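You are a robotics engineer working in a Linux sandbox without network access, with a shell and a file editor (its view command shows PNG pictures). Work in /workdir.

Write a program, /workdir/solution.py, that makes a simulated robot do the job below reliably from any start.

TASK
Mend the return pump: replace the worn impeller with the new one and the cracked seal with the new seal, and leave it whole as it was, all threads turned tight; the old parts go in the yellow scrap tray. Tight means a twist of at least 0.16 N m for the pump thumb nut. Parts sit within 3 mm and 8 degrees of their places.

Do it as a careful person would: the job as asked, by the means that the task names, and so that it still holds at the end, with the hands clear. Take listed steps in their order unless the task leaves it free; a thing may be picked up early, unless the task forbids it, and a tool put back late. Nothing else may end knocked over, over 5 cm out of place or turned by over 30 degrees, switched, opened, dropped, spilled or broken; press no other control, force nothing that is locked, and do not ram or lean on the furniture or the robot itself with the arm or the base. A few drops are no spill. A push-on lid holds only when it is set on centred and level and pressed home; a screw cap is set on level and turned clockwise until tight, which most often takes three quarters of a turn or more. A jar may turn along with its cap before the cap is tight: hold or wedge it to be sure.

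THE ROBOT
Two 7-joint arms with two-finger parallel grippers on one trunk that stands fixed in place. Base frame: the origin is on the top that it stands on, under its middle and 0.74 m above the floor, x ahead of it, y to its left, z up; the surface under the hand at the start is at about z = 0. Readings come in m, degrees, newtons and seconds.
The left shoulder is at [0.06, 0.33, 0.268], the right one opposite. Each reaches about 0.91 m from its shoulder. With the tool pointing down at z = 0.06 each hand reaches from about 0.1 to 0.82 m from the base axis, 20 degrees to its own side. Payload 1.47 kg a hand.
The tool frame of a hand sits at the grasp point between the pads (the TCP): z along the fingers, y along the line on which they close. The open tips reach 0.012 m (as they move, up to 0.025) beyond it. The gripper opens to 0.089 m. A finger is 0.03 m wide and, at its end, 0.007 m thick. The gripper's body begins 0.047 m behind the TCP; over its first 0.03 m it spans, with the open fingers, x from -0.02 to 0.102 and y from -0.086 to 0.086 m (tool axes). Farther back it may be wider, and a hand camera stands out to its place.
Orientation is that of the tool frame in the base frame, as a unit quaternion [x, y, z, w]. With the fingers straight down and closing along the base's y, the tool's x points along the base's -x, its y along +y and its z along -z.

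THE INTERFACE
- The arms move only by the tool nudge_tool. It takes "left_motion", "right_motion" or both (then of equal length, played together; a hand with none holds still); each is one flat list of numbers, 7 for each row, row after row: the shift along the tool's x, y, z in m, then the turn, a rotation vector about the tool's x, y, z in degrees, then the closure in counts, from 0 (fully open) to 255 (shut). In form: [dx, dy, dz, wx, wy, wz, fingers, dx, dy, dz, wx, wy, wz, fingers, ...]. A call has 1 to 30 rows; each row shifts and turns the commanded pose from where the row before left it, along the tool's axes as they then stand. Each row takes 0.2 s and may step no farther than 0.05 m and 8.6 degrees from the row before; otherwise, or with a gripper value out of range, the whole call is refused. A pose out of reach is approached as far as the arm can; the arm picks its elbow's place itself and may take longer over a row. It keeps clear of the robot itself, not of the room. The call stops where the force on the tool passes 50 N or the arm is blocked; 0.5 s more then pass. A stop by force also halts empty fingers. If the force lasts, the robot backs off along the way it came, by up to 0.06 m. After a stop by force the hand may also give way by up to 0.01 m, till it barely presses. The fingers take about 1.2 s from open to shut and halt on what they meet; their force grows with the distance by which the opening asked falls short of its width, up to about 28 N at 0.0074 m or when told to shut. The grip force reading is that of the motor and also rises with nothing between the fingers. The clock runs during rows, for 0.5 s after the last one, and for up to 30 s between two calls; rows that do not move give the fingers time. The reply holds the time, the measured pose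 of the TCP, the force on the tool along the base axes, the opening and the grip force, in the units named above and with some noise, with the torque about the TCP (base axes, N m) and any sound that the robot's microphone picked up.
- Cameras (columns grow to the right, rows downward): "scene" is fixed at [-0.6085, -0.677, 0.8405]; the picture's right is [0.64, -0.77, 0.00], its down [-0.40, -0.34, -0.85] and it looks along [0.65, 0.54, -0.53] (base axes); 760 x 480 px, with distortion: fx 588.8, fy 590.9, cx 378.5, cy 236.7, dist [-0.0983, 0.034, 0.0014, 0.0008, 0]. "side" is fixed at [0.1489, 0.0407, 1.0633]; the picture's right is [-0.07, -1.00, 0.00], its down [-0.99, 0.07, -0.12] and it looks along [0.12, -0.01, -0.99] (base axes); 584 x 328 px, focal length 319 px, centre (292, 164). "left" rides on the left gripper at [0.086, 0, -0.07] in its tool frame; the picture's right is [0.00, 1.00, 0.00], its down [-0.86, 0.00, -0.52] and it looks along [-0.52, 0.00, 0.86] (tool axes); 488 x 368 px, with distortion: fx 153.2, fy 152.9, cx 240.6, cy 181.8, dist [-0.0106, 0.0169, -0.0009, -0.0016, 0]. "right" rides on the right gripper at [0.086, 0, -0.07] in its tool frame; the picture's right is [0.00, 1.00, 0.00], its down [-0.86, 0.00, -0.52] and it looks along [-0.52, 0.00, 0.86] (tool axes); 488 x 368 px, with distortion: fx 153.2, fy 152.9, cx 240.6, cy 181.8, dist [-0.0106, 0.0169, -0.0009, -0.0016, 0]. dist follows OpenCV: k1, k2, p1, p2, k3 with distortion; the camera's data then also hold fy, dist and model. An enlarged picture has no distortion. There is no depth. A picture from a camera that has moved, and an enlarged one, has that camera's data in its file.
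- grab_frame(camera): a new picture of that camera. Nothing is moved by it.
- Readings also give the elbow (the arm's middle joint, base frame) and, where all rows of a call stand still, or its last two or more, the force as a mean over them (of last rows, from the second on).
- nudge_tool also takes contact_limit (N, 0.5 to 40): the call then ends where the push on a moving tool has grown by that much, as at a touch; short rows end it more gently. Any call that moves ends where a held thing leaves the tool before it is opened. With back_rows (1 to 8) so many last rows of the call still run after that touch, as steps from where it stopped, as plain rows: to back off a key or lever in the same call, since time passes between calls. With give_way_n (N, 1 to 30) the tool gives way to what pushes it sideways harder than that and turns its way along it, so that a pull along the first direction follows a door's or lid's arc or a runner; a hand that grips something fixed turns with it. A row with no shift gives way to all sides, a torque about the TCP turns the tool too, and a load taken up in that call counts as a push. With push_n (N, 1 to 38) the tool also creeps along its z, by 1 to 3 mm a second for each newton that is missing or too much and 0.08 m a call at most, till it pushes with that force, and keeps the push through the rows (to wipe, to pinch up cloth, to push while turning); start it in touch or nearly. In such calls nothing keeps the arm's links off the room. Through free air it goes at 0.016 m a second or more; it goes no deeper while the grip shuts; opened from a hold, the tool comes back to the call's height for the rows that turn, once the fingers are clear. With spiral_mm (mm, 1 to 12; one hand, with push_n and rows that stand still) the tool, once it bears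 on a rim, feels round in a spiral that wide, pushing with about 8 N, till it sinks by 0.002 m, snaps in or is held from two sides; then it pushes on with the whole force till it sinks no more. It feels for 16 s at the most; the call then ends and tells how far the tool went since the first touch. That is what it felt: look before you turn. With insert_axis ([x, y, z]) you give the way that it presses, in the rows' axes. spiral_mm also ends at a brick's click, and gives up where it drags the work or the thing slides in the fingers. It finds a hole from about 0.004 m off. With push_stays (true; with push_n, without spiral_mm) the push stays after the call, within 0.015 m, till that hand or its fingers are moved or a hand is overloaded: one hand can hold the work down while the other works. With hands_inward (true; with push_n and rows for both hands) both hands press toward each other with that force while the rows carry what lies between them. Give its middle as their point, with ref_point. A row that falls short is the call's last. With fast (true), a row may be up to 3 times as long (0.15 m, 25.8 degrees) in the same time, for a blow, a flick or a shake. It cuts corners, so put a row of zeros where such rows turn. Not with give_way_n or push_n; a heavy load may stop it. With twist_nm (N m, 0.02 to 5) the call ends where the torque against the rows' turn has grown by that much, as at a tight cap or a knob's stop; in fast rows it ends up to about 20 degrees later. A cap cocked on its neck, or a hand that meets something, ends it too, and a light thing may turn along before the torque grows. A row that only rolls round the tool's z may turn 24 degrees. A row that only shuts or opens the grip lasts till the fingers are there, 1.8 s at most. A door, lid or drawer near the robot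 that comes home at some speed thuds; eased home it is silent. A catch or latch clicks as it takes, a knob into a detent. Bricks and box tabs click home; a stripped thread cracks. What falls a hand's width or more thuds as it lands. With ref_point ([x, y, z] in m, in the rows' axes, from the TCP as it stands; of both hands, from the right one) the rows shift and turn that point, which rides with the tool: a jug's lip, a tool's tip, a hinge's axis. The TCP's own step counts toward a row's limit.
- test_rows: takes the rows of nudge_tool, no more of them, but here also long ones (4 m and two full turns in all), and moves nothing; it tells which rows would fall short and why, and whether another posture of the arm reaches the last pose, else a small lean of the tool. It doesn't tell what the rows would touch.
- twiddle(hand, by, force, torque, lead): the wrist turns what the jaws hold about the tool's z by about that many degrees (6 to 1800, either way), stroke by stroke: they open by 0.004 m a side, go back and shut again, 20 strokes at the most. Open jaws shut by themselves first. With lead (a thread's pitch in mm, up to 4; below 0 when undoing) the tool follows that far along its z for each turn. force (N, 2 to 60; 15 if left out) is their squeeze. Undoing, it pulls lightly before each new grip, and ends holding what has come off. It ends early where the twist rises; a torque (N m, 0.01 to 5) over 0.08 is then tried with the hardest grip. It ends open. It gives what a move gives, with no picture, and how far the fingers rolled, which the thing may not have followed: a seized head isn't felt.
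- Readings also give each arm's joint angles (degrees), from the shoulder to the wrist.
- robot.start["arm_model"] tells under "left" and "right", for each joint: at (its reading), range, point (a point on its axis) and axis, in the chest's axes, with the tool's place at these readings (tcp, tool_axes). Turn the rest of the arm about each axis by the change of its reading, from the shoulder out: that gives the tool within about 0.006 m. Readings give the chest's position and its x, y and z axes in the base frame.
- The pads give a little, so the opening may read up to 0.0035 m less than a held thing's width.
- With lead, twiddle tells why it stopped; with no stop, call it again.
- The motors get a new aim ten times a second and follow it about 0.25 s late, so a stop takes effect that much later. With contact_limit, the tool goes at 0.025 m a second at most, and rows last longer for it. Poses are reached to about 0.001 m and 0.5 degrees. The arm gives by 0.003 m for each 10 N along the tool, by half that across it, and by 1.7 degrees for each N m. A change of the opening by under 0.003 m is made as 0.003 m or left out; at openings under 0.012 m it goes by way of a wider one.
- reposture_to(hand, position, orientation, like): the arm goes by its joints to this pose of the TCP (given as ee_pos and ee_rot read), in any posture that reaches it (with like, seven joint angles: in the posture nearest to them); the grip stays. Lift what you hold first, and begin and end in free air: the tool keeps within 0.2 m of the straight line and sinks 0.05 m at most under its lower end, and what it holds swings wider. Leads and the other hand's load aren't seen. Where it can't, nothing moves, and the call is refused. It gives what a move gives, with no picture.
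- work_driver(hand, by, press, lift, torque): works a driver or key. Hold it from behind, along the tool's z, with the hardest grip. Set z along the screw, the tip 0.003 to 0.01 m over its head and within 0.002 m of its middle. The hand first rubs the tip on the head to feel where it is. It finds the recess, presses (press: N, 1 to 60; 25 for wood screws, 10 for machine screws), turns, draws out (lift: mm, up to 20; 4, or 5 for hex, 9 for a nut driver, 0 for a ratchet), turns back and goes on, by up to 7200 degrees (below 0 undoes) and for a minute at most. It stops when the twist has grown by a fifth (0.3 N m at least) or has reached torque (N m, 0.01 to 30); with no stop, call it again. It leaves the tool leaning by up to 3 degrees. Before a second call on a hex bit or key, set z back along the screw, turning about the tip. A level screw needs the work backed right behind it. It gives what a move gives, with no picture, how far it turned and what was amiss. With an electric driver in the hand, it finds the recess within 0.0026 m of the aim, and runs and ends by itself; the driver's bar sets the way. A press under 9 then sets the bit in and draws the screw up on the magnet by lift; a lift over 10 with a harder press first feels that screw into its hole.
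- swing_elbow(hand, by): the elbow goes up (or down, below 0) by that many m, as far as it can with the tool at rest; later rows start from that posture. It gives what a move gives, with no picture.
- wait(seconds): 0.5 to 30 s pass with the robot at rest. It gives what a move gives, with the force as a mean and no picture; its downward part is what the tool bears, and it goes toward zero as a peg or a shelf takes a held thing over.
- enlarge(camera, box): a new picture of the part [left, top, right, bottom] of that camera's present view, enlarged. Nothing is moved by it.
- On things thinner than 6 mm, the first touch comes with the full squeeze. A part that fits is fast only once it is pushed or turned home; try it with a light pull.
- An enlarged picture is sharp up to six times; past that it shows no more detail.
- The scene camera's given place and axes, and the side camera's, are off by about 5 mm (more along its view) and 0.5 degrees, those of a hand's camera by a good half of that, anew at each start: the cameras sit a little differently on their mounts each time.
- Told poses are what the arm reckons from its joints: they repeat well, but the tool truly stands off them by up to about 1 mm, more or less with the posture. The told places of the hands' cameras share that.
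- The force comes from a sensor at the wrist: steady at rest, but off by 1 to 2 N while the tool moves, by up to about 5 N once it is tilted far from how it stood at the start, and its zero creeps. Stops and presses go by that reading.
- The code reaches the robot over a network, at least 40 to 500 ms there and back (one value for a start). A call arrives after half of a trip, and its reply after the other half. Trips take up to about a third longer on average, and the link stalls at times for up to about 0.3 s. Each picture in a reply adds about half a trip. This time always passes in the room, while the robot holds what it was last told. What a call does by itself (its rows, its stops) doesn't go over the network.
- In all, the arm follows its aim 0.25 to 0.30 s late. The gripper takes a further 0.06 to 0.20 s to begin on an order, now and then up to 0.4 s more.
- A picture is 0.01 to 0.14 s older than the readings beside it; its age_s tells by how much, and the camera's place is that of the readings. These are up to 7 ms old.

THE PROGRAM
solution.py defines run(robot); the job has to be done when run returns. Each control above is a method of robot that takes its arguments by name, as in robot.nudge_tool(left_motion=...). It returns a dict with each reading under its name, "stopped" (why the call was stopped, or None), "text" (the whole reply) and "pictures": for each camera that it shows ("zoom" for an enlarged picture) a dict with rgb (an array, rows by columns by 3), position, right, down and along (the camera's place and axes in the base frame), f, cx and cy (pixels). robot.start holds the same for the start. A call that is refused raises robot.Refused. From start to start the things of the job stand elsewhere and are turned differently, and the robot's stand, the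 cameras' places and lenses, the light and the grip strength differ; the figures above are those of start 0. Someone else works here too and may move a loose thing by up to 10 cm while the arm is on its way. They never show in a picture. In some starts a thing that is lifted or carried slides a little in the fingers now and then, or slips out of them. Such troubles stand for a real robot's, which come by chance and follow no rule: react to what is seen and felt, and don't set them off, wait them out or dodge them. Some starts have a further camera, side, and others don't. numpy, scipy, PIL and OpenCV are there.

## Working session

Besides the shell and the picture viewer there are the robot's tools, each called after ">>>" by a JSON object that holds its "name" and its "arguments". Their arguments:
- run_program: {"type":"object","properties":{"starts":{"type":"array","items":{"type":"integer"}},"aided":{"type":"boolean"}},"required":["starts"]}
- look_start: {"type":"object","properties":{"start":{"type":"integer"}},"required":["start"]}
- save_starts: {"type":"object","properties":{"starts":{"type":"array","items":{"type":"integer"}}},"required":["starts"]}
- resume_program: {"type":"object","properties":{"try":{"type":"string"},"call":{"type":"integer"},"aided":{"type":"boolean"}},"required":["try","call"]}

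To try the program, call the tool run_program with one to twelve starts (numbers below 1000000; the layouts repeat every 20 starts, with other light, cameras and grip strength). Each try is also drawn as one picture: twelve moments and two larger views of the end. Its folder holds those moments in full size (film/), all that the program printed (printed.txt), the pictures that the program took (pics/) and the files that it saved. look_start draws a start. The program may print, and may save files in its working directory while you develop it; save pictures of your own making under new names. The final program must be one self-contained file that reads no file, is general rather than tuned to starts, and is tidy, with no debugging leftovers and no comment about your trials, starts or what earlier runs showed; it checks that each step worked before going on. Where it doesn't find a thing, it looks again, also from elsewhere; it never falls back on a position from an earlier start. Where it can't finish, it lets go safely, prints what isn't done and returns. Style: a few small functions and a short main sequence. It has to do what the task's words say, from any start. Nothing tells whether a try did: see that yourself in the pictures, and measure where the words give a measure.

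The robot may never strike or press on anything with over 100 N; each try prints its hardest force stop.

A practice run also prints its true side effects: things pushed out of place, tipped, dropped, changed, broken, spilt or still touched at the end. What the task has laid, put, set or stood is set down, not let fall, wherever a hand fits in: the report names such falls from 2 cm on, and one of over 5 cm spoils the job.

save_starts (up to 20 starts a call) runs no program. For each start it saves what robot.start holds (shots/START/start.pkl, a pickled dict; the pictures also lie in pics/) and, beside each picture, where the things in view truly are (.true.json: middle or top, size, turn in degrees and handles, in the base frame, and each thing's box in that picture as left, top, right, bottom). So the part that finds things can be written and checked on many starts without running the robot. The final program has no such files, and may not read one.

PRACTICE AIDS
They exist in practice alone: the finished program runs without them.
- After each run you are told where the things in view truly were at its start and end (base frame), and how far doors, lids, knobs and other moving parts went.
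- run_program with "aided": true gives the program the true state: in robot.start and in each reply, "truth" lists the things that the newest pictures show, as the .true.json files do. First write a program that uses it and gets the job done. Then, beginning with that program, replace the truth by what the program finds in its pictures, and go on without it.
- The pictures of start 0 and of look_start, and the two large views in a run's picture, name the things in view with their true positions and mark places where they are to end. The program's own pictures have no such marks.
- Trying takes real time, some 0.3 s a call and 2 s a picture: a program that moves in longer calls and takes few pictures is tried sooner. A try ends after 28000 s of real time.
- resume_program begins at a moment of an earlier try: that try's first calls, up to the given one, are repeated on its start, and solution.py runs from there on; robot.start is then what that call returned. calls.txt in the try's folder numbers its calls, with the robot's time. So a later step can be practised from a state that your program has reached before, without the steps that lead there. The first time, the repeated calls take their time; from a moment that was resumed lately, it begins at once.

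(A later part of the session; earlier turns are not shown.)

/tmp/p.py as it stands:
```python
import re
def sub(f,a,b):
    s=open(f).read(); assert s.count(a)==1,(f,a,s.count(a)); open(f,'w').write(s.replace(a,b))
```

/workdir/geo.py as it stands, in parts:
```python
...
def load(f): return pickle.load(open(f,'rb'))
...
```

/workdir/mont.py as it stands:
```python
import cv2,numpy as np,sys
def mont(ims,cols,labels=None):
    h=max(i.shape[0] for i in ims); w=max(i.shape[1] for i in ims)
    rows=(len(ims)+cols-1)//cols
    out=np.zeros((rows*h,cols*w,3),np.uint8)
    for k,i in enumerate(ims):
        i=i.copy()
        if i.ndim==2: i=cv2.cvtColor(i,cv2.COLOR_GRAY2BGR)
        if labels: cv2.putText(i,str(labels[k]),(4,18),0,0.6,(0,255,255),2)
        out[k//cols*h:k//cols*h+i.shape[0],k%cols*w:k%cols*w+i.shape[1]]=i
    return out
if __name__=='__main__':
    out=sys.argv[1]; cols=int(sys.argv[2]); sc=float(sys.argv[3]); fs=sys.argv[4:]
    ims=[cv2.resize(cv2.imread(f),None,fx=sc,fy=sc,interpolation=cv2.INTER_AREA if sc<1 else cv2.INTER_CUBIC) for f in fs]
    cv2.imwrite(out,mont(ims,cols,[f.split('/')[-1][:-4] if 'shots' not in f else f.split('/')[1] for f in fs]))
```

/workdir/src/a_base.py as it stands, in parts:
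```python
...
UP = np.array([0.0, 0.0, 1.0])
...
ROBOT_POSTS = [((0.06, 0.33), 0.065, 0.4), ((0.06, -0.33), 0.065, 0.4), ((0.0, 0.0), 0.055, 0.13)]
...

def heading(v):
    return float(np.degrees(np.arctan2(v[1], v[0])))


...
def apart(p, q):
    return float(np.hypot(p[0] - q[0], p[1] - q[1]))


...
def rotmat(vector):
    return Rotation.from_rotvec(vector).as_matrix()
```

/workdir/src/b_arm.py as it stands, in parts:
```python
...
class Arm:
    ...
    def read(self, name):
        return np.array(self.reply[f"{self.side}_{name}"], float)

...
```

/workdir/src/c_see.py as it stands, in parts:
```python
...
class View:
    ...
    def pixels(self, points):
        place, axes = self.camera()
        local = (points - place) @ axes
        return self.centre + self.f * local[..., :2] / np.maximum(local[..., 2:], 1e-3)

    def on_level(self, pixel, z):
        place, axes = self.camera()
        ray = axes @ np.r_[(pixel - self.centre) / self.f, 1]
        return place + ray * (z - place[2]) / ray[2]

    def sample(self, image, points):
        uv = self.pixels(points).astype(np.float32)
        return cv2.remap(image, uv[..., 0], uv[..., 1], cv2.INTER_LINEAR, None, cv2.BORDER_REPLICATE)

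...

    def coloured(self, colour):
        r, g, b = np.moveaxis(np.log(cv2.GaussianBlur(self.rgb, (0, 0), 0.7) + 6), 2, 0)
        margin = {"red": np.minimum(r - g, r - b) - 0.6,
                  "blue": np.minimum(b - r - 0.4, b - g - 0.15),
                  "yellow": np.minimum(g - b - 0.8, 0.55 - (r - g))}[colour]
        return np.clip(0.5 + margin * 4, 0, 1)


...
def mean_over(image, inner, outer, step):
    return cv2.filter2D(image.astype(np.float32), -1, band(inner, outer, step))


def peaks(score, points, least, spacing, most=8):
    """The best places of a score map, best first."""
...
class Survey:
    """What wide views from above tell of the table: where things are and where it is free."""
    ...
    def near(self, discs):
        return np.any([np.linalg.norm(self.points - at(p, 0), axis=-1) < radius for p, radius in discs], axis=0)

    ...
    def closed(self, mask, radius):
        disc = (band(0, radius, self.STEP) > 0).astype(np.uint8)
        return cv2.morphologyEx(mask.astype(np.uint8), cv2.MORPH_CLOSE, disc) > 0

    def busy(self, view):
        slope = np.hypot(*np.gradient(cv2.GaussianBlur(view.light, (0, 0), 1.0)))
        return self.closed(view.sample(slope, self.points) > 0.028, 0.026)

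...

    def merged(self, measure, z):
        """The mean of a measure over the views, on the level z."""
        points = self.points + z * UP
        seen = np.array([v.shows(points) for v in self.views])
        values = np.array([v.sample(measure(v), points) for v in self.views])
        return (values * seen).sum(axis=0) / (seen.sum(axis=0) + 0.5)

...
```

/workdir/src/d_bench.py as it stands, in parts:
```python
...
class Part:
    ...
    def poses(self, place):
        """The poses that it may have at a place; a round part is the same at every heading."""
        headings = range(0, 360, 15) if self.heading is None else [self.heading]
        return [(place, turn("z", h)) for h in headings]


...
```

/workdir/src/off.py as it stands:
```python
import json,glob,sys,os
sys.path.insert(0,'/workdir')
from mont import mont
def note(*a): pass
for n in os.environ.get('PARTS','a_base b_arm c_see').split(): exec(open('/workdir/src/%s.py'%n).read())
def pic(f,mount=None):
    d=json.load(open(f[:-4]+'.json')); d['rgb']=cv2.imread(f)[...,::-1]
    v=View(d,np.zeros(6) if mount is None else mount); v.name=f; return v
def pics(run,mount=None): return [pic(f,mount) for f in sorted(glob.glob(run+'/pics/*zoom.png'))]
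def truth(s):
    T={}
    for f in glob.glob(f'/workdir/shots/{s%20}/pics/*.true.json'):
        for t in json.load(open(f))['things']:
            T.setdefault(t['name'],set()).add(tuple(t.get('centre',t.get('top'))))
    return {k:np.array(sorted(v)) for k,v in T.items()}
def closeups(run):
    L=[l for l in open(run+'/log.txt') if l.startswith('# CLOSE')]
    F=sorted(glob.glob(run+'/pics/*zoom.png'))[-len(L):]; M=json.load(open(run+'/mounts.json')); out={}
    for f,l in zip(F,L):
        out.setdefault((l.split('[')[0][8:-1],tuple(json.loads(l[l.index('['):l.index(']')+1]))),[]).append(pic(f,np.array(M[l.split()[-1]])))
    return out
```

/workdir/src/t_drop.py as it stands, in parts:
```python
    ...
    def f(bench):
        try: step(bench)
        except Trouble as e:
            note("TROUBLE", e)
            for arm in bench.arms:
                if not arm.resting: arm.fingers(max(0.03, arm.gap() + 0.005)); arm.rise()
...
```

View /workdir/v/a.png

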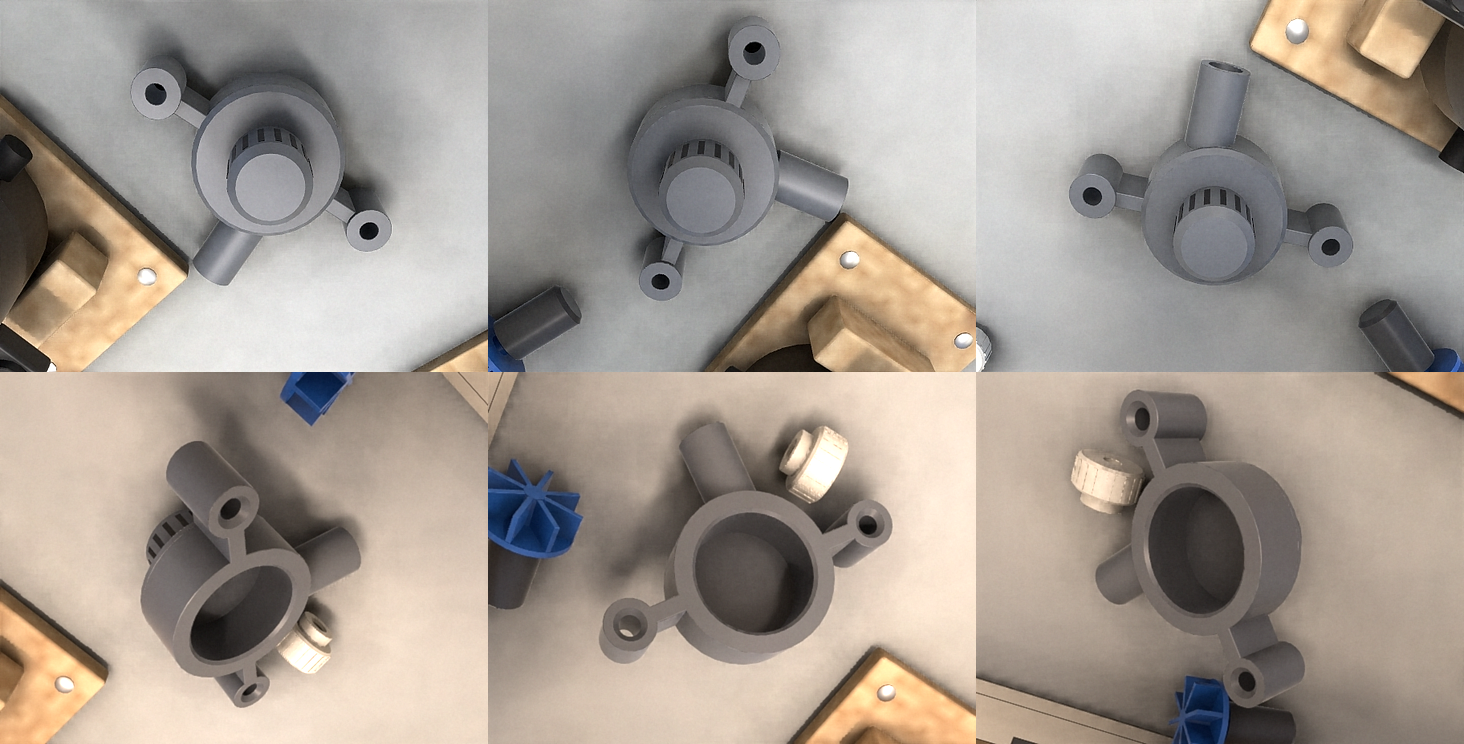

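```bash
cd /workdir; cat > src/c_shape.py <<'E'


# ---------------------------------------------------------------- parts in any pose

class Shape:
    """A part made of cylinders (end, end, radius) in its own axes; a radius below 0 is a bore."""

    def __init__(self, *cylinders):
        self.cylinders = [(np.array(a) / 1000, np.array(b) / 1000, r / 1000) for a, b, r in cylinders]
        rims, sides = [], []
        for a, b, r in self.cylinders:
            axis = unit(b - a)
            across = unit(np.cross(axis, [1, 0, 0]))
            for angle in np.linspace(0, 2 * np.pi, int(abs(r) * 1200) + 4, endpoint=False):
                out = rotmat(angle * axis) @ across
                rims += [(end + abs(r) * out, np.cross(axis, out), face, out * (r > 0)) for end, face in ((a, -axis), (b, axis))]
            count = int(np.linalg.norm(b - a) / 0.004) * (r > 0)
            sides += [(a + (b - a) * (i + 0.5) / count, axis, side * r * np.ones(3)) for i in range(count) for side in (-1, 1)]
        self.rims, self.sides = np.moveaxis(np.float32(rims), 1, 0), np.moveaxis(np.float32(sides), 1, 0)
        self.middle = (self.rims[0].min(axis=0) + self.rims[0].max(axis=0)) / 2

    def depth(self, axes):
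        """How far the part reaches down from its origin when it is turned like this."""
        return -(axes[..., 2, :] @ self.rims[0].T).min(axis=-1)

    def clearance(self, points):
        """How far the nearest of these points, in the part's axes, is from it."""
        return min(np.maximum(np.linalg.norm(np.cross(points - a, unit(b - a)), axis=1) - r,
                              abs((points - (a + b) / 2) @ unit(b - a)) - np.linalg.norm(b - a) / 2).min()
                   for a, b, r in self.cylinders if r > 0)

    def contour(self, eyes):
        """Points on the edges, their directions and whether they face the eye, for each of these eyes."""
        points, along, face, out = self.rims
        facing = (eyes @ face.T > np.sum(points * face, axis=1)) | (eyes @ out.T > np.sum(points * out, axis=1))
        spine, axis, offset = self.sides
        grazing = spine + offset * unit(np.cross(axis, eyes[:, None] - spine))
        return (np.concatenate([np.broadcast_to(points, (len(eyes), *points.shape)), grazing], axis=1),
                np.r_[along, axis], np.c_[facing, np.ones(grazing.shape[:2], bool)])

    def match(self, view, edges, places, axes):
        """How well the part's edges lie along those of a picture, for each of these poses."""
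        eye, camera = view.camera()
        eyes, to_camera = np.float32(np.einsum("hi,hij->hj", eye - places, axes)), np.float32(np.swapaxes(axes, 1, 2) @ camera)
        points, along, facing = self.contour(eyes)
        (x, y, z), (dx, dy, dz) = np.moveaxis((points - eyes[:, None]) @ to_camera, 2, 0), np.moveaxis(along @ to_camera, 2, 0)
        x, y = x / z, y / z
        dx, dy = dx - x * dz, dy - y * dz
        found = cv2.remap(edges, np.float32(view.centre[0] + view.f * x), np.float32(view.centre[1] + view.f * y), cv2.INTER_LINEAR)
        agree = (found[..., 0] * (dy * dy - dx * dx) - found[..., 1] * 2 * dx * dy) / (dx * dx + dy * dy + 1e-6)
        return np.sum(agree * facing, axis=1) / facing.sum(axis=1)

    def fit(self, views, guess, count):
        """The pose near guess that suits the views best, and how well it does."""
        rng = np.random.default_rng(0)
        axes = Rotation.random(count, random_state=0).as_matrix()
        middles = guess + rng.uniform(-1, 1, (count, 3)) * [0.02, 0.02, 0.012]
        middles[:, 2] = np.maximum(middles[:, 2], self.depth(axes) + axes[:, 2] @ self.middle)
        for blur in np.geomspace(0.003, 0.0005, 12):
            edges = [view.edges(blur * view.f / np.linalg.norm(view.place - guess)) for view in views]
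            places = middles - axes @ self.middle
            score = np.concatenate([np.mean([self.match(view, e, places[i:i + 500], axes[i:i + 500]) for view, e in zip(views, edges)], axis=0)
                                    for i in range(0, len(axes), 500)])
            best = np.argsort(-score)[:max(40, len(score) // 16)]
            result = (places[best[0]], axes[best[0]]), float(score[best[0]])
            shake = rng.normal(size=(2, len(best), 8, 3)) * (np.arange(8) > 0)[:, None] * blur * 0.7
            middles = (middles[best, None] + shake[0]).reshape(-1, 3)
            axes = rotmat(shake[1].reshape(-1, 3) / 0.02) @ np.repeat(axes[best], 8, axis=0)
        return result


NUT = Shape(((0, 0, -11), (0, 0, 0), 12), ((0, 0, -17), (0, 0, -11), 7.5), ((0, 0, -17), (0, 0, 0), -3))
IMPELLER = Shape(((0, 0, -13), (0, 0, 0), 19), ((0, 0, -52), (0, 0, -13), 10))
SEAL = Shape(((0, 0, -2.5), (0, 0, 2.5), 27), ((0, 0, -2.5), (0, 0, 2.5), -21))
COVER = Shape(((0, 0, -26), (0, 0, 4), 29), ((0, 0, 4), (0, 0, 24), 15), ((0, -55, -12), (0, -29, -12), 10),
              ((48, 0, -26), (48, 0, 0), 9), ((-48, 0, -26), (-48, 0, 0), 9))
E
cat > /tmp/e.py <<'E'
exec(open('/tmp/p.py').read())
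sub('src/a_base.py','def heading(v):','''def unit(v):
    return v / np.linalg.norm(v, axis=-1, keepdims=True)


def heading(v):''')
sub('src/c_see.py','''    def coloured(self, colour):''','''    def edges(self, blur):
        """The way that the edges run at each pixel, as the cosine and sine of twice its angle."""
        gy, gx = np.gradient(cv2.GaussianBlur(np.log(self.rgb + 8), (0, 0), 1.2), axis=(0, 1))
        doubled = np.stack([gx * gx - gy * gy, 2 * gx * gy], axis=-1).sum(axis=2)
        return cv2.GaussianBlur(doubled / ((gx * gx + gy * gy).sum(axis=2, keepdims=True) + 0.001), (0, 0), blur)

    def coloured(self, colour):''')
sub('src/off.py','a_base b_arm c_see','a_base b_arm c_see c_shape')
E
python3 /tmp/e.py
cat >> src/off.py <<'E'
def shape_of(name): return NUT if 'nut' in name else COVER if 'cover' in name else SEAL if 'seal' in name else IMPELLER
def overlay(v,shape,pose,scale=.5):
    im=cv2.imread(v.name); P,_,f=shape.contour(np.float32((v.camera()[0]-pose[0])@pose[1])[None])
    for u in v.pixels(pose[0]+P[0][f[0]]@pose[1].T): cv2.circle(im,(int(u[0]),int(u[1])),2,(0,255,0),-1)
    return cv2.resize(im,None,fx=scale,fy=scale,interpolation=cv2.INTER_AREA)
E
cat > /tmp/fit.py <<'E'
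exec(open('src/off.py').read())
import time
from multiprocessing import Pool
def job(a):
    run,key=a; V=closeups(run)[key]; name,p=key; p=np.array(p)
    T=min(json.load(open(run+'/things.json')),key=lambda t:np.linalg.norm(p-t['centre']))
    S=shape_of(name); t=time.time(); g=p+np.random.default_rng(int(p[0]*1e4)).uniform(-1,1,3)*[.01,.01,.006]
    pose,sc=S.fit(V,g,100000 if S is COVER else 30000)
    tilt=np.degrees(np.arccos(pose[1][2,2])); err=(pose[0]+pose[1]@S.middle-p)*1000
    bad=np.linalg.norm(err)>4 or min(abs(tilt-T['tilt']),abs(180-tilt-T['tilt'])+999*(S is not SEAL))>10
    print(run[-7:],name[:16].ljust(16),len(V),'score %.2f'%sc,'err',err.round(1),'tilt',round(tilt),T['tilt'],'%.0fs'%(time.time()-t),'BAD' if bad else '',flush=True)
    return overlay(V[len(V)//2],S,pose),bad
J=[(r,k) for r in sorted(glob.glob(sys.argv[1])) for k in closeups(r) if len(sys.argv)<3 or sys.argv[2] in k[0]]
R=Pool(2).map(job,J,1)
cv2.imwrite('v/a.png',mont([r[0] for r in R if r[1] or len(R)<25][:24],6))
E
OMP_NUM_THREADS=1 OPENBLAS_NUM_THREADS=1 python3 /tmp/fit.py 'runs/030_*'
```

```text
_start1 new impeller     3 score 0.42 err [-0.7  1.  -1. ] tilt 79 76 2s 
_start1 new seal         3 score 0.89 err [ 0.3  0.1 -0.6] tilt 2 0 2s 
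_start1 pump thumb nut   3 score 0.51 err [1.  0.6 0.1] tilt 50 49 2s 
_start1 pump thumb nut   3 score 0.61 err [-0.7  1.3 -0.8] tilt 3 0 2s 
_start1 worn impeller    3 score 0.42 err [-0.1  1.5  0.3] tilt 76 77 2s 
_start1 cracked seal     3 score 0.69 err [-1.9  0.9 -1.2] tilt 3 180 2s 
_start1 pump cover       3 score 0.36 err [ 1.1  0.8 -3.8] tilt 1 0 10s BAD
_start4 new seal         3 score 0.70 err [-0.3 -0.8 -0.1] tilt 90 90 2s 
_start4 new impeller     3 score 0.54 err [ 1.4 -0.6 -2.3] tilt 75 76 2s 
_start4 pump thumb nut   3 score 0.39 err [ 2.4 -2.2 -3. ] tilt 99 90 2s BAD
_start4 pump thumb nut   3 score 0.46 err [-0.9 -2.   1. ] tilt 82 90 2s 
_start4 worn impeller    3 score 0.56 err [ 0.9 -0.5 -1.5] tilt 180 180 2s 
_start8 new seal         3 score 0.88 err [-0.1  1.1 -1.4] tilt 178 0 2s 
_start4 pump cover       3 score 0.32 err [ 0.9 -2.  -0.3] tilt 143 141 10s 
_start8 new impeller     3 score 0.55 err [ 0.1  1.  -1.3] tilt 73 76 2s 
_start8 pump thumb nut   3 score 0.32 err [-2.1  1.3 -1.7] tilt 156 90 2s BAD
_start8 pump thumb nut   3 score 0.64 err [ 0.   0.5 -1.3] tilt 2 0 2s 
_start8 worn impeller    3 score 0.32 err [-9.9 15.4 -1.6] tilt 62 44 2s BAD
_start8 pump cover       3 score 0.38 err [ 0.4 -0.4 -1.2] tilt 37 40 10s 
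_start8 cracked seal     3 score 0.55 err [-1.2  0.1 -0. ] tilt 29 29 2s 
```

View /workdir/v/a.png

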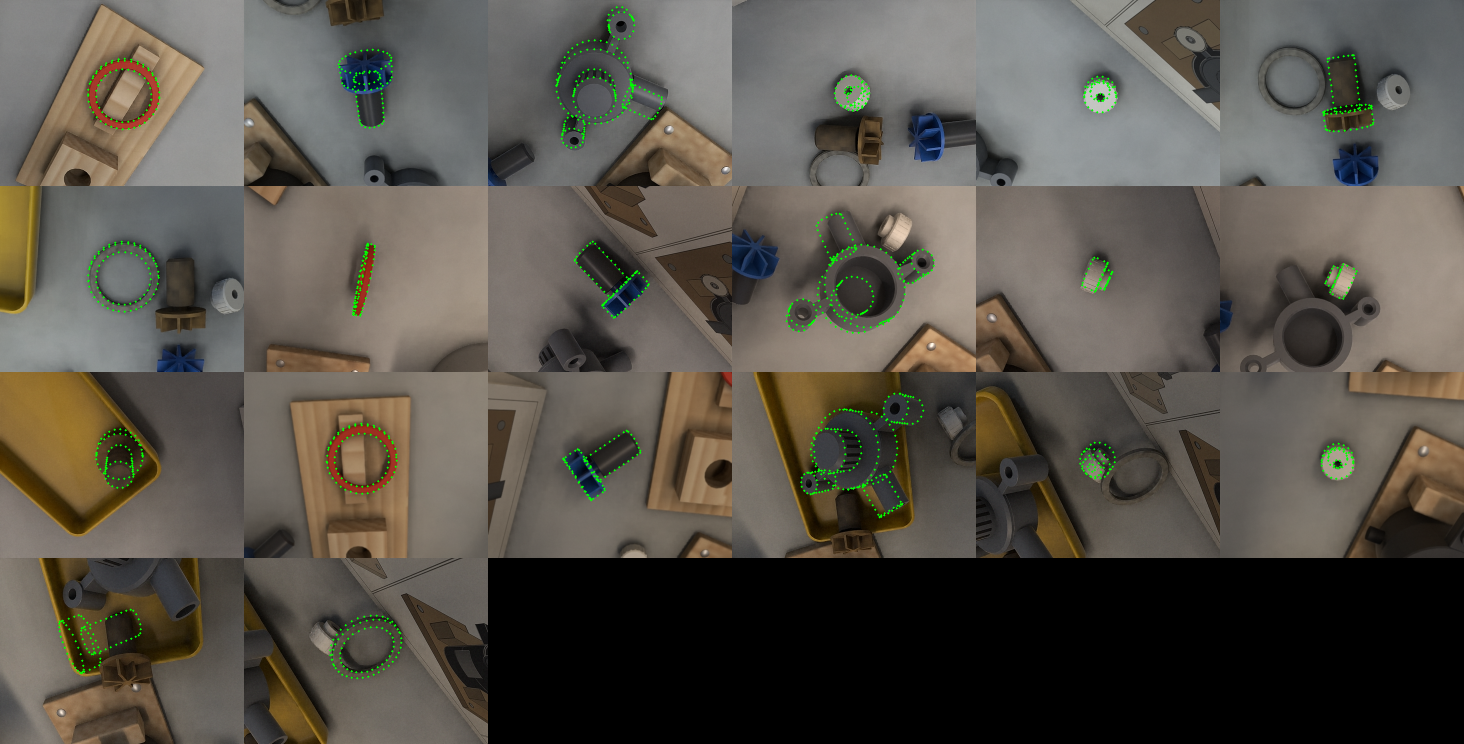

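```bash
cd /workdir; cat > /tmp/dims.py <<'E'
exec(open('src/off.py').read())
from scipy.optimize import minimize
mk={'nut':(lambda d:Shape(((0,0,-d[0]),(0,0,0),d[1]),((0,0,-17),(0,0,-d[0]),d[2]),((0,0,-17),(0,0,0),-d[3])),[11,12,7.5,3]),
 'impeller':(lambda d:Shape(((0,0,-d[0]),(0,0,0),d[1]),((0,0,-52),(0,0,-d[0]),d[2])),[13,19,10]),
 'cover':(lambda d:Shape(((0,0,-26),(0,0,d[0]),d[1]),((0,0,d[0]),(0,0,24),d[2]),((0,-d[3],-d[4]),(0,-d[1],-d[4]),d[5]),((48,0,-d[6]),(48,0,0),d[7]),((-48,0,-d[6]),(-48,0,0),d[7]),((0,0,-26),(0,0,0),-d[8]),((48,0,-d[6]),(48,0,0),-3.5),((-48,0,-d[6]),(-48,0,0),-3.5)),[4,29,15,55,12,10,26,9,22])}
for kind,(make,d) in mk.items():
    d=np.array(d,float); data=[]
    for r in glob.glob('runs/030_*'):
        for (name,p),V in closeups(r).items():
            if kind in name and not (r[-1]=='8' and ('worn' in name or p[0]==0.308)) and p[0]!=0.287:
                pose,_=make(d).fit(V,np.array(p),50000); data.append([V,[v.edges(1.0) for v in V],pose])
    def sc(S,V,E,pose): return np.mean([S.match(v,e,pose[0][None],pose[1][None])[0] for v,e in zip(V,E)])
    for it in range(3):
        for k in range(len(d)):
            c=d[k]+np.arange(-3,3.1,.25)
            s=[np.mean([sc(make(np.r_[d[:k],x,d[k+1:]]),*a) for a in data]) if x>0.5 else -1 for x in c]
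            d[k]=c[np.argmax(s)]
        S=make(d)
        for a in data:
            mv=lambda x:(a[2][0]+x[:3]*.001,rotmat(x[3:]*.03)@a[2][1])
            a[2]=mv(minimize(lambda x:-sc(S,a[0],a[1],mv(x)),np.zeros(6),method='Nelder-Mead',options=dict(initial_simplex=np.r_[np.zeros((1,6)),np.eye(6)],maxfev=200)).x)
        print(kind,d,[round(sc(S,*a),2) for a in data],flush=True)
E
time python3 /tmp/dims.py
```

```text
nut [11.  12.   8.   3.5] [np.float64(0.47), np.float64(0.57), np.float64(0.65), np.float64(0.68)]
nut [11.  12.   8.   3.5] [np.float64(0.47), np.float64(0.57), np.float64(0.65), np.float64(0.68)]
nut [11.  12.   8.   3.5] [np.float64(0.47), np.float64(0.57), np.float64(0.65), np.float64(0.68)]
impeller [13.25 18.75 10.  ] [np.float64(0.61), np.float64(0.58), np.float64(0.45), np.float64(0.46), np.float64(0.6)]
impeller [13.5  18.75 10.  ] [np.float64(0.62), np.float64(0.58), np.float64(0.46), np.float64(0.46), np.float64(0.61)]
impeller [13.5  18.75 10.  ] [np.float64(0.63), np.float64(0.58), np.float64(0.46), np.float64(0.46), np.float64(0.61)]
cover [ 1.   28.5  14.75 55.25 12.25  8.75 25.25  8.75 21.5 ] [np.float64(0.44), np.float64(0.45), np.float64(0.41)]
cover [ 0.75 28.5  14.75 55.   11.75  8.25 25.25  8.75 21.5 ] [np.float64(0.44), np.float64(0.45), np.float64(0.42)]
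cover [ 0.75 28.5  14.75 55.   10.5   7.75 25.25  8.75 21.5 ] [np.float64(0.44), np.float64(0.45), np.float64(0.42)]
real	1m16.144s
user	1m18.280s
sys	0m1.114s
```

```bash
cd /workdir; cat > src/c_shape.py <<'E'


# ---------------------------------------------------------------- parts in any pose

class Shape:
    """A part made of cylinders (end, end, radius; in mm) in its own axes. A radius below 0 is a bore."""

    EYES = 0.27 * unit(np.random.default_rng(0).normal(size=(800, 3)))

    def __init__(self, *cylinders):
        self.cylinders = [(np.array(a) / 1000, np.array(b) / 1000, r / 1000) for a, b, r in cylinders]
        rims, sides = [], []
        for a, b, r in self.cylinders:
            axis = unit(b - a)
            for angle in np.linspace(0, 2 * np.pi, int(abs(r) * 1200) + 4, endpoint=False):
                out = rotmat(angle * axis) @ unit(np.cross(axis, [1, 0, 0]))
                rims += [(end + abs(r) * out + 0 * self.EYES, np.cross(axis, out)) for end in (a, b)]
            stations = np.linspace(a, b, 2 * int(np.linalg.norm(b - a) / 0.004) * (r > 0) + 1)[1::2]
            sides += [(p + side * unit(np.cross(axis, self.EYES - p)), axis) for p in stations for side in (r, -r)]
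        self.rim = np.array([points[0] for points, _ in rims])
        self.middle = (self.rim.min(axis=0) + self.rim.max(axis=0)) / 2
        self.contours = np.stack([points for points, _ in rims + sides], axis=1).astype(np.float32)
        self.along = np.float32([along for _, along in rims + sides])
        rays = unit(self.EYES[:, None] - self.contours)
        self.visible = np.all([self.distance(self.contours + way * rays) > -0.0003
                               for way in np.geomspace(0.002, 0.05, 8)], axis=0)

    def distance(self, points):
        """How far these points, in the part's axes, are outside it."""
        return np.min([np.maximum(np.linalg.norm(np.cross(points - a, unit(b - a)), axis=-1) - r,
                                  abs((points - (a + b) / 2) @ unit(b - a)) - np.linalg.norm(b - a) / 2)
                       for a, b, r in self.cylinders if r > 0], axis=0)

    def depth(self, axes):
        """How far the part reaches down from its middle when it is turned like this."""
        return -(axes[..., 2, :] @ (self.rim - self.middle).T).min(axis=-1)

    def match(self, view, edges, places, axes):
        """How well the part's edges lie along those of a picture, for each of these poses."""
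        eye, camera = view.camera()
        eyes, turned = np.float32(np.einsum("hi,hij->hj", eye - places, axes)), np.float32(axes.swapaxes(1, 2) @ camera)
        nearest = np.argmax(eyes @ self.EYES.T, axis=1)
        x, y, z = np.moveaxis((self.contours[nearest] - eyes[:, None]) @ turned, 2, 0)
        dx, dy, dz = np.moveaxis(self.along @ turned, 2, 0)
        dx, dy = dx - dz * x / z, dy - dz * y / z
        found = cv2.remap(edges, np.float32(view.centre[0] + view.f * x / z), np.float32(view.centre[1] + view.f * y / z),
                          cv2.INTER_LINEAR)
        agree = (found[..., 0] * (dy * dy - dx * dx) - found[..., 1] * 2 * dx * dy) / (dx * dx + dy * dy + 1e-6)
        return np.average(agree, axis=1, weights=self.visible[nearest])

    def fit(self, views, guess):
        """The pose with its middle near guess that suits the views best, and how well it does."""
        rng, size = np.random.default_rng(0), np.ptp(self.rim, axis=0).max()
        axes = Rotation.random(20000 * len(self.cylinders), random_state=0).as_matrix()
        middles = guess + rng.uniform(-1, 1, (len(axes), 3)) * np.array([1, 1, 0.6]) * (0.012 + 0.12 * size)
        middles[:, 2] = np.maximum(middles[:, 2], self.depth(axes))
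        for blur in np.geomspace(0.0008 + 0.025 * size, 0.0004, 14):
            places, score = middles - axes @ self.middle, 0
            for view in views:
                edges = view.edges(blur * view.f / np.linalg.norm(view.place - guess))
                score += np.concatenate([self.match(view, edges, places[i:i + 500], axes[i:i + 500])
                                         for i in range(0, len(axes), 500)]) / len(views)
            best = np.argsort(-score)[:max(40, len(score) // 14)]
            result = (places[best[0]], axes[best[0]]), float(score[best[0]])
            shake = rng.normal(size=(2, len(best), 8, 3)) * (np.arange(8) > 0)[:, None] * blur * 0.8
            middles = (middles[best, None] + shake[0]).reshape(-1, 3)
            axes = rotmat(shake[1].reshape(-1, 3) / (0.4 * size)) @ np.repeat(axes[best], 8, axis=0)
        return result


NUT = Shape(((0, 0, -11), (0, 0, 0), 12), ((0, 0, -17), (0, 0, -11), 8), ((0, 0, -17), (0, 0, 0), -3.3))
IMPELLER = Shape(((0, 0, -13.5), (0, 0, 0), 18.8), ((0, 0, -52), (0, 0, -13.5), 10))
SEAL = Shape(((0, 0, -2.5), (0, 0, 2.5), 27), ((0, 0, -2.5), (0, 0, 2.5), -21))
COVER = Shape(((0, 0, -26), (0, 0, 0.5), 28.5), ((0, 0, 0.5), (0, 0, 24), 15), ((0, 0, -26), (0, 0, -6), -21.5),
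              ((0, -55, -12), (0, -28, -12), 9), ((48, 0, -26), (48, 0, 0), 9), ((-48, 0, -26), (-48, 0, 0), 9))
E
python3 - <<'E'
s=open('/workdir/src/off.py').read()
s=s.replace("P,_,f=shape.contour(np.float32((v.camera()[0]-pose[0])@pose[1])[None])","k=np.argmax(shape.EYES@((v.camera()[0]-pose[0])@pose[1]))").replace("P[0][f[0]]","shape.contours[k][shape.visible[k]]")
open('/workdir/src/off.py','w').write(s)
E
sed -i 's/S.fit(V,g,100000 if S is COVER else 30000)/S.fit(V,g)/' /tmp/fit.py; cp /tmp/fit.py src/o_fit.py
time python3 -c "exec(open('src/off.py').read())"; OMP_NUM_THREADS=1 OPENBLAS_NUM_THREADS=1 python3 src/o_fit.py 'runs/030_*'
```

```text
_start1 new impeller     3 score 0.52 err [-0.8  1.1 -0.7] tilt 75 76 3s 
_start1 new seal         3 score 0.91 err [ 0.3  0.2 -1.2] tilt 179 0 3s 
_start1 pump thumb nut   3 score 0.71 err [0.9 0.6 0.4] tilt 51 49 3s 
_start1 pump thumb nut   3 score 0.81 err [-0.7  1.1 -0.1] tilt 3 0 3s 
_start1 worn impeller    3 score 0.48 err [-0.4  1.   0.6] tilt 75 77 2s 
_start1 cracked seal     3 score 0.70 err [-1.9  0.9 -1.7] tilt 178 180 2s 
_start1 pump cover       3 score 0.43 err [ 0.5  0.7 -2.4] tilt 1 0 12s 
_start4 new seal         3 score 0.71 err [-0.3 -1.   0.2] tilt 90 90 3s 
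_start4 new impeller     3 score 0.62 err [ 1.4 -0.8 -1.6] tilt 75 76 2s 
_start4 pump thumb nut   3 score 0.46 err [ 1.7 -0.8 -1.2] tilt 92 90 2s 
_start4 pump thumb nut   3 score 0.50 err [-0.2 -2.  -0. ] tilt 87 90 2s 
_start4 worn impeller    3 score 0.61 err [ 1.1 -0.5 -0.9] tilt 179 180 2s 
_start8 new seal         3 score 0.90 err [ 0.   1.1 -2.2] tilt 178 0 2s 
_start4 pump cover       3 score 0.54 err [ 0.9 -1.9 -0.4] tilt 142 141 11s 
_start8 new impeller     3 score 0.62 err [ 0.3  0.7 -0.7] tilt 75 76 2s 
_start8 pump thumb nut   3 score 0.39 err [ 0.1  1.7 -9.7] tilt 22 90 2s BAD
_start8 pump thumb nut   3 score 0.85 err [-0.4  0.6 -0. ] tilt 1 0 2s 
_start8 worn impeller    3 score 0.41 err [-0.8  0.7  0.7] tilt 43 44 2s 
_start8 pump cover       3 score 0.47 err [ 0.3 -1.  -2.1] tilt 38 40 11s 
_start8 cracked seal     3 score 0.57 err [-1.1  0.1  0. ] tilt 152 29 3s 
real	0m1.385s
user	0m1.385s
sys	0m0.184s
```

```bash
cd /workdir; cat > /tmp/e.py <<'E'
exec(open('/tmp/p.py').read())
sub('src/c_shape.py','''        middles = guess + rng.uniform(-1, 1, (len(axes), 3)) * np.array([1, 1, 0.6]) * (0.012 + 0.12 * size)
        middles[:, 2] = np.maximum(middles[:, 2], self.depth(axes))
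        for blur in np.geomspace(0.0008 + 0.025 * size, 0.0004, 14):
''','''        middles = guess + rng.uniform(-1, 1, (len(axes), 3)) * np.array([1, 1, 0.6]) * min(0.01 + 0.3 * size, 0.025)
        for blur in np.geomspace(0.0008 + 0.025 * size, 0.0004, 14):
            middles[:, 2] = np.maximum(middles[:, 2], self.depth(axes) - 0.001)
''')
sub('src/c_shape.py','20000 * len','30000 * len')
s=open('src/c_see.py').read()
s+='''
    def changes(self, earlier):
        """Where things stand that did not in an earlier survey from the same stations, or are gone."""
        def difference(view):
            before = min(earlier.views, key=lambda v: np.linalg.norm(v.place - view.place))
            if np.linalg.norm(before.place - view.place) > 0.01:
                return 0 * view.light
            pixels = np.moveaxis(np.indices(view.light.shape)[::-1], 0, -1)
            change = np.log(view.rgb + 8) - np.log(before.sample(before.rgb, view.on_level(pixels, 0)) + 8)
            change = cv2.GaussianBlur(change, (0, 0), 0.8) - cv2.medianBlur(cv2.resize(change, None, fx=1, fy=1), 5) * 0 - np.median(change, axis=(0, 1))
            return np.clip(abs(change).max(axis=2) / 0.15 - 0.5, 0, 1)

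        masks, levels = {view: difference(view) for view in self.views}, np.array([0.008, 0.02, 0.04, 0.09])
        score = np.array([mean_over(self.merged(masks.get, z), 0, 0.014, self.STEP) for z in levels])
        points = self.points + levels[score.argmax(axis=0)][..., None] * UP
        return peaks(score.max(axis=0) * ~self.robot, points, 0.2, 0.04, 20)
'''
open('src/c_see.py','w').write(s)
sub('src/c_see.py','''        ray = axes @ np.r_[(pixel - self.centre) / self.f, 1]
        return place + ray * (z - place[2]) / ray[2]''','''        ray = (pixel - self.centre) / self.f @ axes[:, :2].T + axes[:, 2]
        return place + ray * (z - place[2]) / ray[..., 2:]''')
E
python3 /tmp/e.py
cat > /tmp/a.py <<'E'
exec(open('src/off.py').read())
ims=[]
for run in sorted(glob.glob('runs/030_*')):
    W=[v for v in pics(run) if v.f<170 and v.place[2]>0.38]
    A,B=Survey(W[:4]),Survey(W[-4:])
    print(len(W),[np.linalg.norm(a.place-b.place).round(4) for a,b in zip(W[:4],W[-4:])])
    C=B.changes(A); T=[t for t in json.load(open(run+'/things.json')) if any(w in t['name'] for w in('nut','cover','imp','seal'))]
    print([(t['name'][-8:],(min(C,key=lambda c:apart(c,t['centre']))-t['centre']).round(3).tolist()) for t in T],len(C))
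    for a,v in list(zip(W[:4],W[-4:]))[::3]:
        im=cv2.imread(v.name)
        for c in C: cv2.circle(im,tuple(int(x) for x in v.pixels(c)),5,(0,255,0),1)
        ims.append(im); ims.append(np.clip(abs(v.rgb-a.rgb)*6,0,255).astype(np.uint8))
cv2.imwrite('v/a.png',mont([cv2.resize(i,None,fx=.8,fy=.8) for i in ims],4))
E
python3 /tmp/a.py
```

```text
8 [np.float64(0.0008), np.float64(0.0008), np.float64(0.001), np.float64(0.0014)]
[('new seal', [0.025, 0.205, -0.012]), ('impeller', [0.004, 0.021, -0.008]), ('mp cover', [0.004, -0.01, 0.015]), ('humb nut', [-0.005, -0.007, -0.003]), ('humb nut', [0.004, 0.006, -0.001]), ('impeller', [-0.011, -0.011, 0.005]), ('ked seal', [0.022, -0.037, 0.017])] 20
8 [np.float64(0.0009), np.float64(0.0004), np.float64(0.0014), np.float64(0.001)]
[('new seal', [0.006, 0.011, -0.019]), ('impeller', [-0.001, -0.003, -0.008]), ('mp cover', [-0.008, 0.011, -0.013]), ('humb nut', [-0.053, -0.088, 0.008]), ('humb nut', [-0.021, 0.021, -0.004]), ('impeller', [0.007, 0.003, -0.01])] 20
8 [np.float64(0.0014), np.float64(0.0004), np.float64(0.0009), np.float64(0.0005)]
[('new seal', [-0.014, -0.011, 0.0]), ('impeller', [0.004, 0.005, -0.008]), ('mp cover', [-0.003, -0.018, -0.029]), ('humb nut', [0.01, -0.027, -0.004]), ('humb nut', [0.039, -0.069, 0.031]), ('impeller', [-0.004, 0.004, -0.02]), ('ked seal', [-0.008, -0.004, -0.006])] 20
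```

View /workdir/v/a.png

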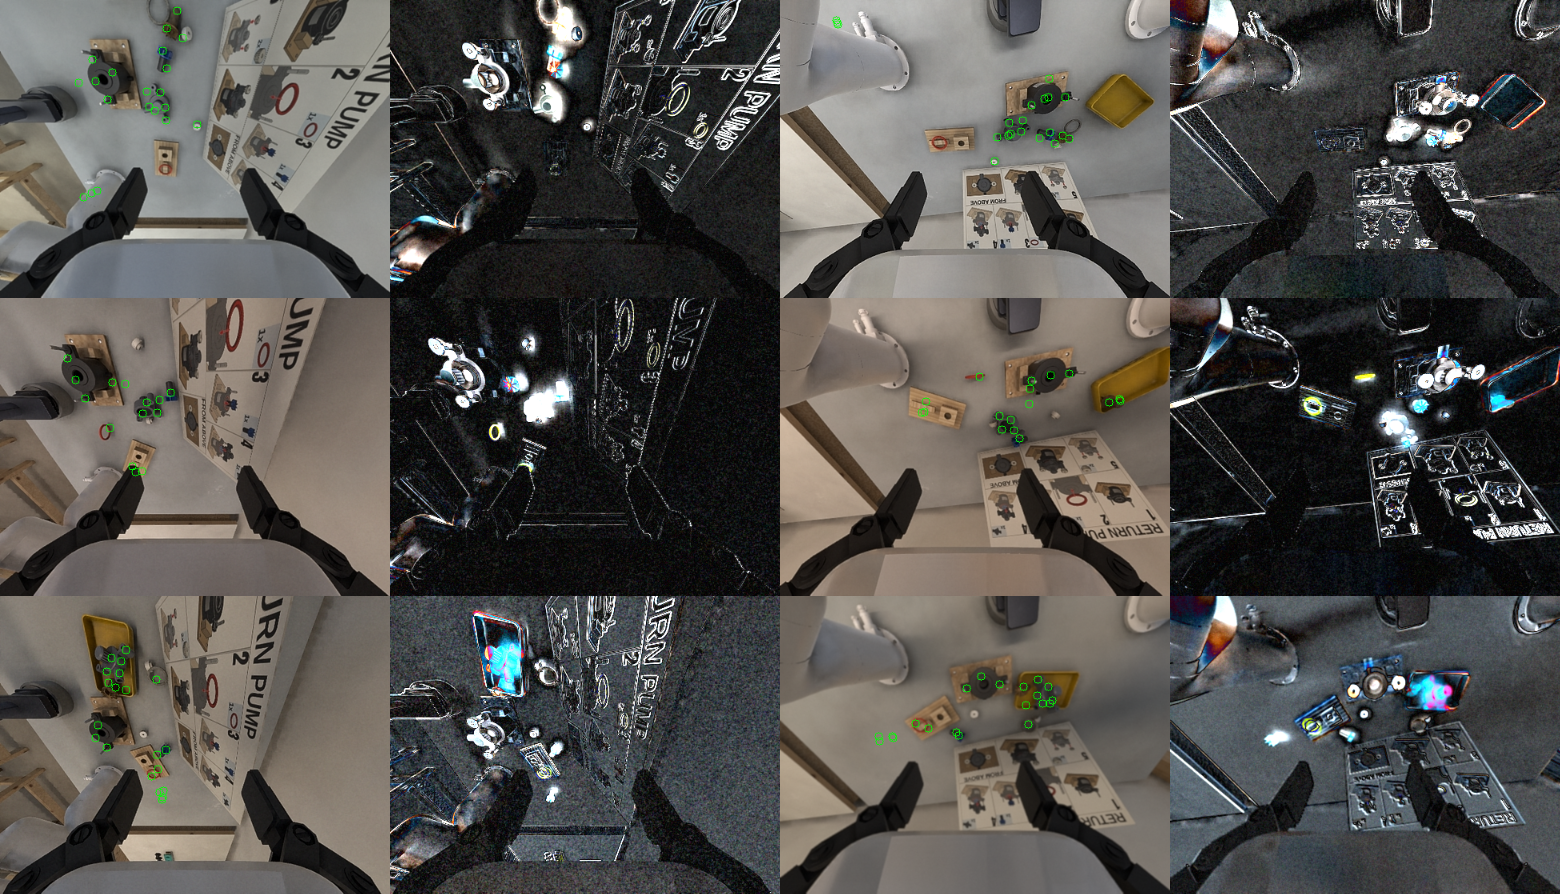

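```bash
cd /workdir; cat > /tmp/e.py <<'E'
s=open('src/c_see.py').read()
s=s[:s.index('    def changes(')]
s=s.replace('''        slope = np.hypot(*np.gradient(cv2.GaussianBlur(view.light, (0, 0), 1.0)))
        return self.closed(view.sample(slope, self.points) > 0.028, 0.026)''','''        return self.closed(view.sample(view.slope(), self.points) > 0.028, 0.026)''')
s=s.replace('''    def edges(self, blur):''','''    def slope(self):
        return np.hypot(*np.gradient(cv2.GaussianBlur(self.light, (0, 0), 1.0)))

    def new_edges(self, before):
        """1 where this picture has an edge and an earlier one from the same place has none."""
        pixels = np.moveaxis(np.indices(self.light.shape)[::-1], 0, -1)
        old = before.sample(cv2.dilate(before.slope(), np.ones((3, 3))), self.on_level(pixels, 0))
        return np.clip((self.slope() - old) / 0.025 - 0.3, 0, 1)

    def edges(self, blur):''')
s+='''    def arrivals(self, earlier, radius, known):
        """Where a thing of this radius has turned up since an earlier survey, outside the known discs; best first."""
        fresh = {view: view.new_edges(min(earlier.views, key=lambda v: np.linalg.norm(v.place - view.place)))
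                 for view in self.views}
        levels = np.array([0.008, 0.02, 0.035, 0.09])
        score = np.array([mean_over(self.merged(fresh.get, z, 2), 0, radius, self.STEP) for z in levels])
        points = self.points + levels[score.argmax(axis=0)][..., None] * UP
        return peaks(score.max(axis=0) * ~self.near(known), points, 0.02, radius + 0.02, 20)
'''
s=s.replace('''    def merged(self, measure, z):''','''    def merged(self, measure, z, power=1):''').replace("return (values * seen).sum(axis=0) / (seen.sum(axis=0) + 0.5)","return ((values * seen).sum(axis=0) / (seen.sum(axis=0) + 0.5)) ** power")
open('src/c_see.py','w').write(s)
E
python3 /tmp/e.py
cat > src/o_arr.py <<'E'
exec(open('src/off.py').read())
ims=[]
for run in sorted(glob.glob(sys.argv[1])):
    W=[v for v in pics(run) if v.f<170 and v.place[2]>0.38]
    A,B=Survey(W[:4]),Survey(W[-4:])
    T=[t for t in json.load(open(run+'/things.json')) if any(w in t['name'] for w in('nut','cover','imp','seal')) and t['centre'][2]>-0.02]
    out=[]
    for t in T:
        R=lambda t:np.ptp(shape_of(t['name']).rim,axis=0).max()/2
        known=[(p,r) for p,r,_ in ROBOT_POSTS]+[(np.array(u['centre']),R(u)*0.9) for u in T if u is not t and apart(u['centre'],t['centre'])>R(u)]
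        C=B.arrivals(A,min(R(t)+0.003,0.04),known)
        k=min(range(len(C)),key=lambda i:apart(C[i],t['centre']))
        out.append('%s #%d/%d %s'%(t['name'][-8:],k,len(C),((C[k]-t['centre'])*1000).round().astype(int)))
    print(run[-7:],'; '.join(out))
    ims.append((B.merged({v:v.new_edges(a) for a,v in zip(W[:4],W[-4:])}.get,0.012)[::-1,::-1][90:,30:250]*255).astype(np.uint8))
cv2.imwrite('v/a.png',mont([cv2.resize(i,None,fx=2,fy=2) for i in ims],3))
E
python3 src/o_arr.py 'runs/030_*'
```

```text
_start1 new seal #8/20 [-19 205 -12]; impeller #9/20 [-12   1  -8]; mp cover #1/20 [ 20 -14 -17]; humb nut #0/20 [-13   1  -3]; humb nut #6/20 [ 4  2 -1]; impeller #0/20 [ 5 -7 -7]; ked seal #2/20 [ 10 -13   5]
_start4 new seal #2/20 [ -2   3 -19]; impeller #3/20 [19  9 -8]; mp cover #0/20 [-12 -21 -13]; humb nut #3/20 [ 3  0 -4]; humb nut #0/20 [-9  1 -4]; impeller #7/20 [ 3 -9  5]
_start8 new seal #9/20 [-14 -11   0]; impeller #0/20 [ 4  5 -8]; mp cover #0/20 [-11  -2 -41]; humb nut #1/20 [ 2 -3 -4]; humb nut #1/20 [-1 -1 -1]; impeller #2/20 [  4  12 -20]; ked seal #3/20 [-16   8  -6]
```

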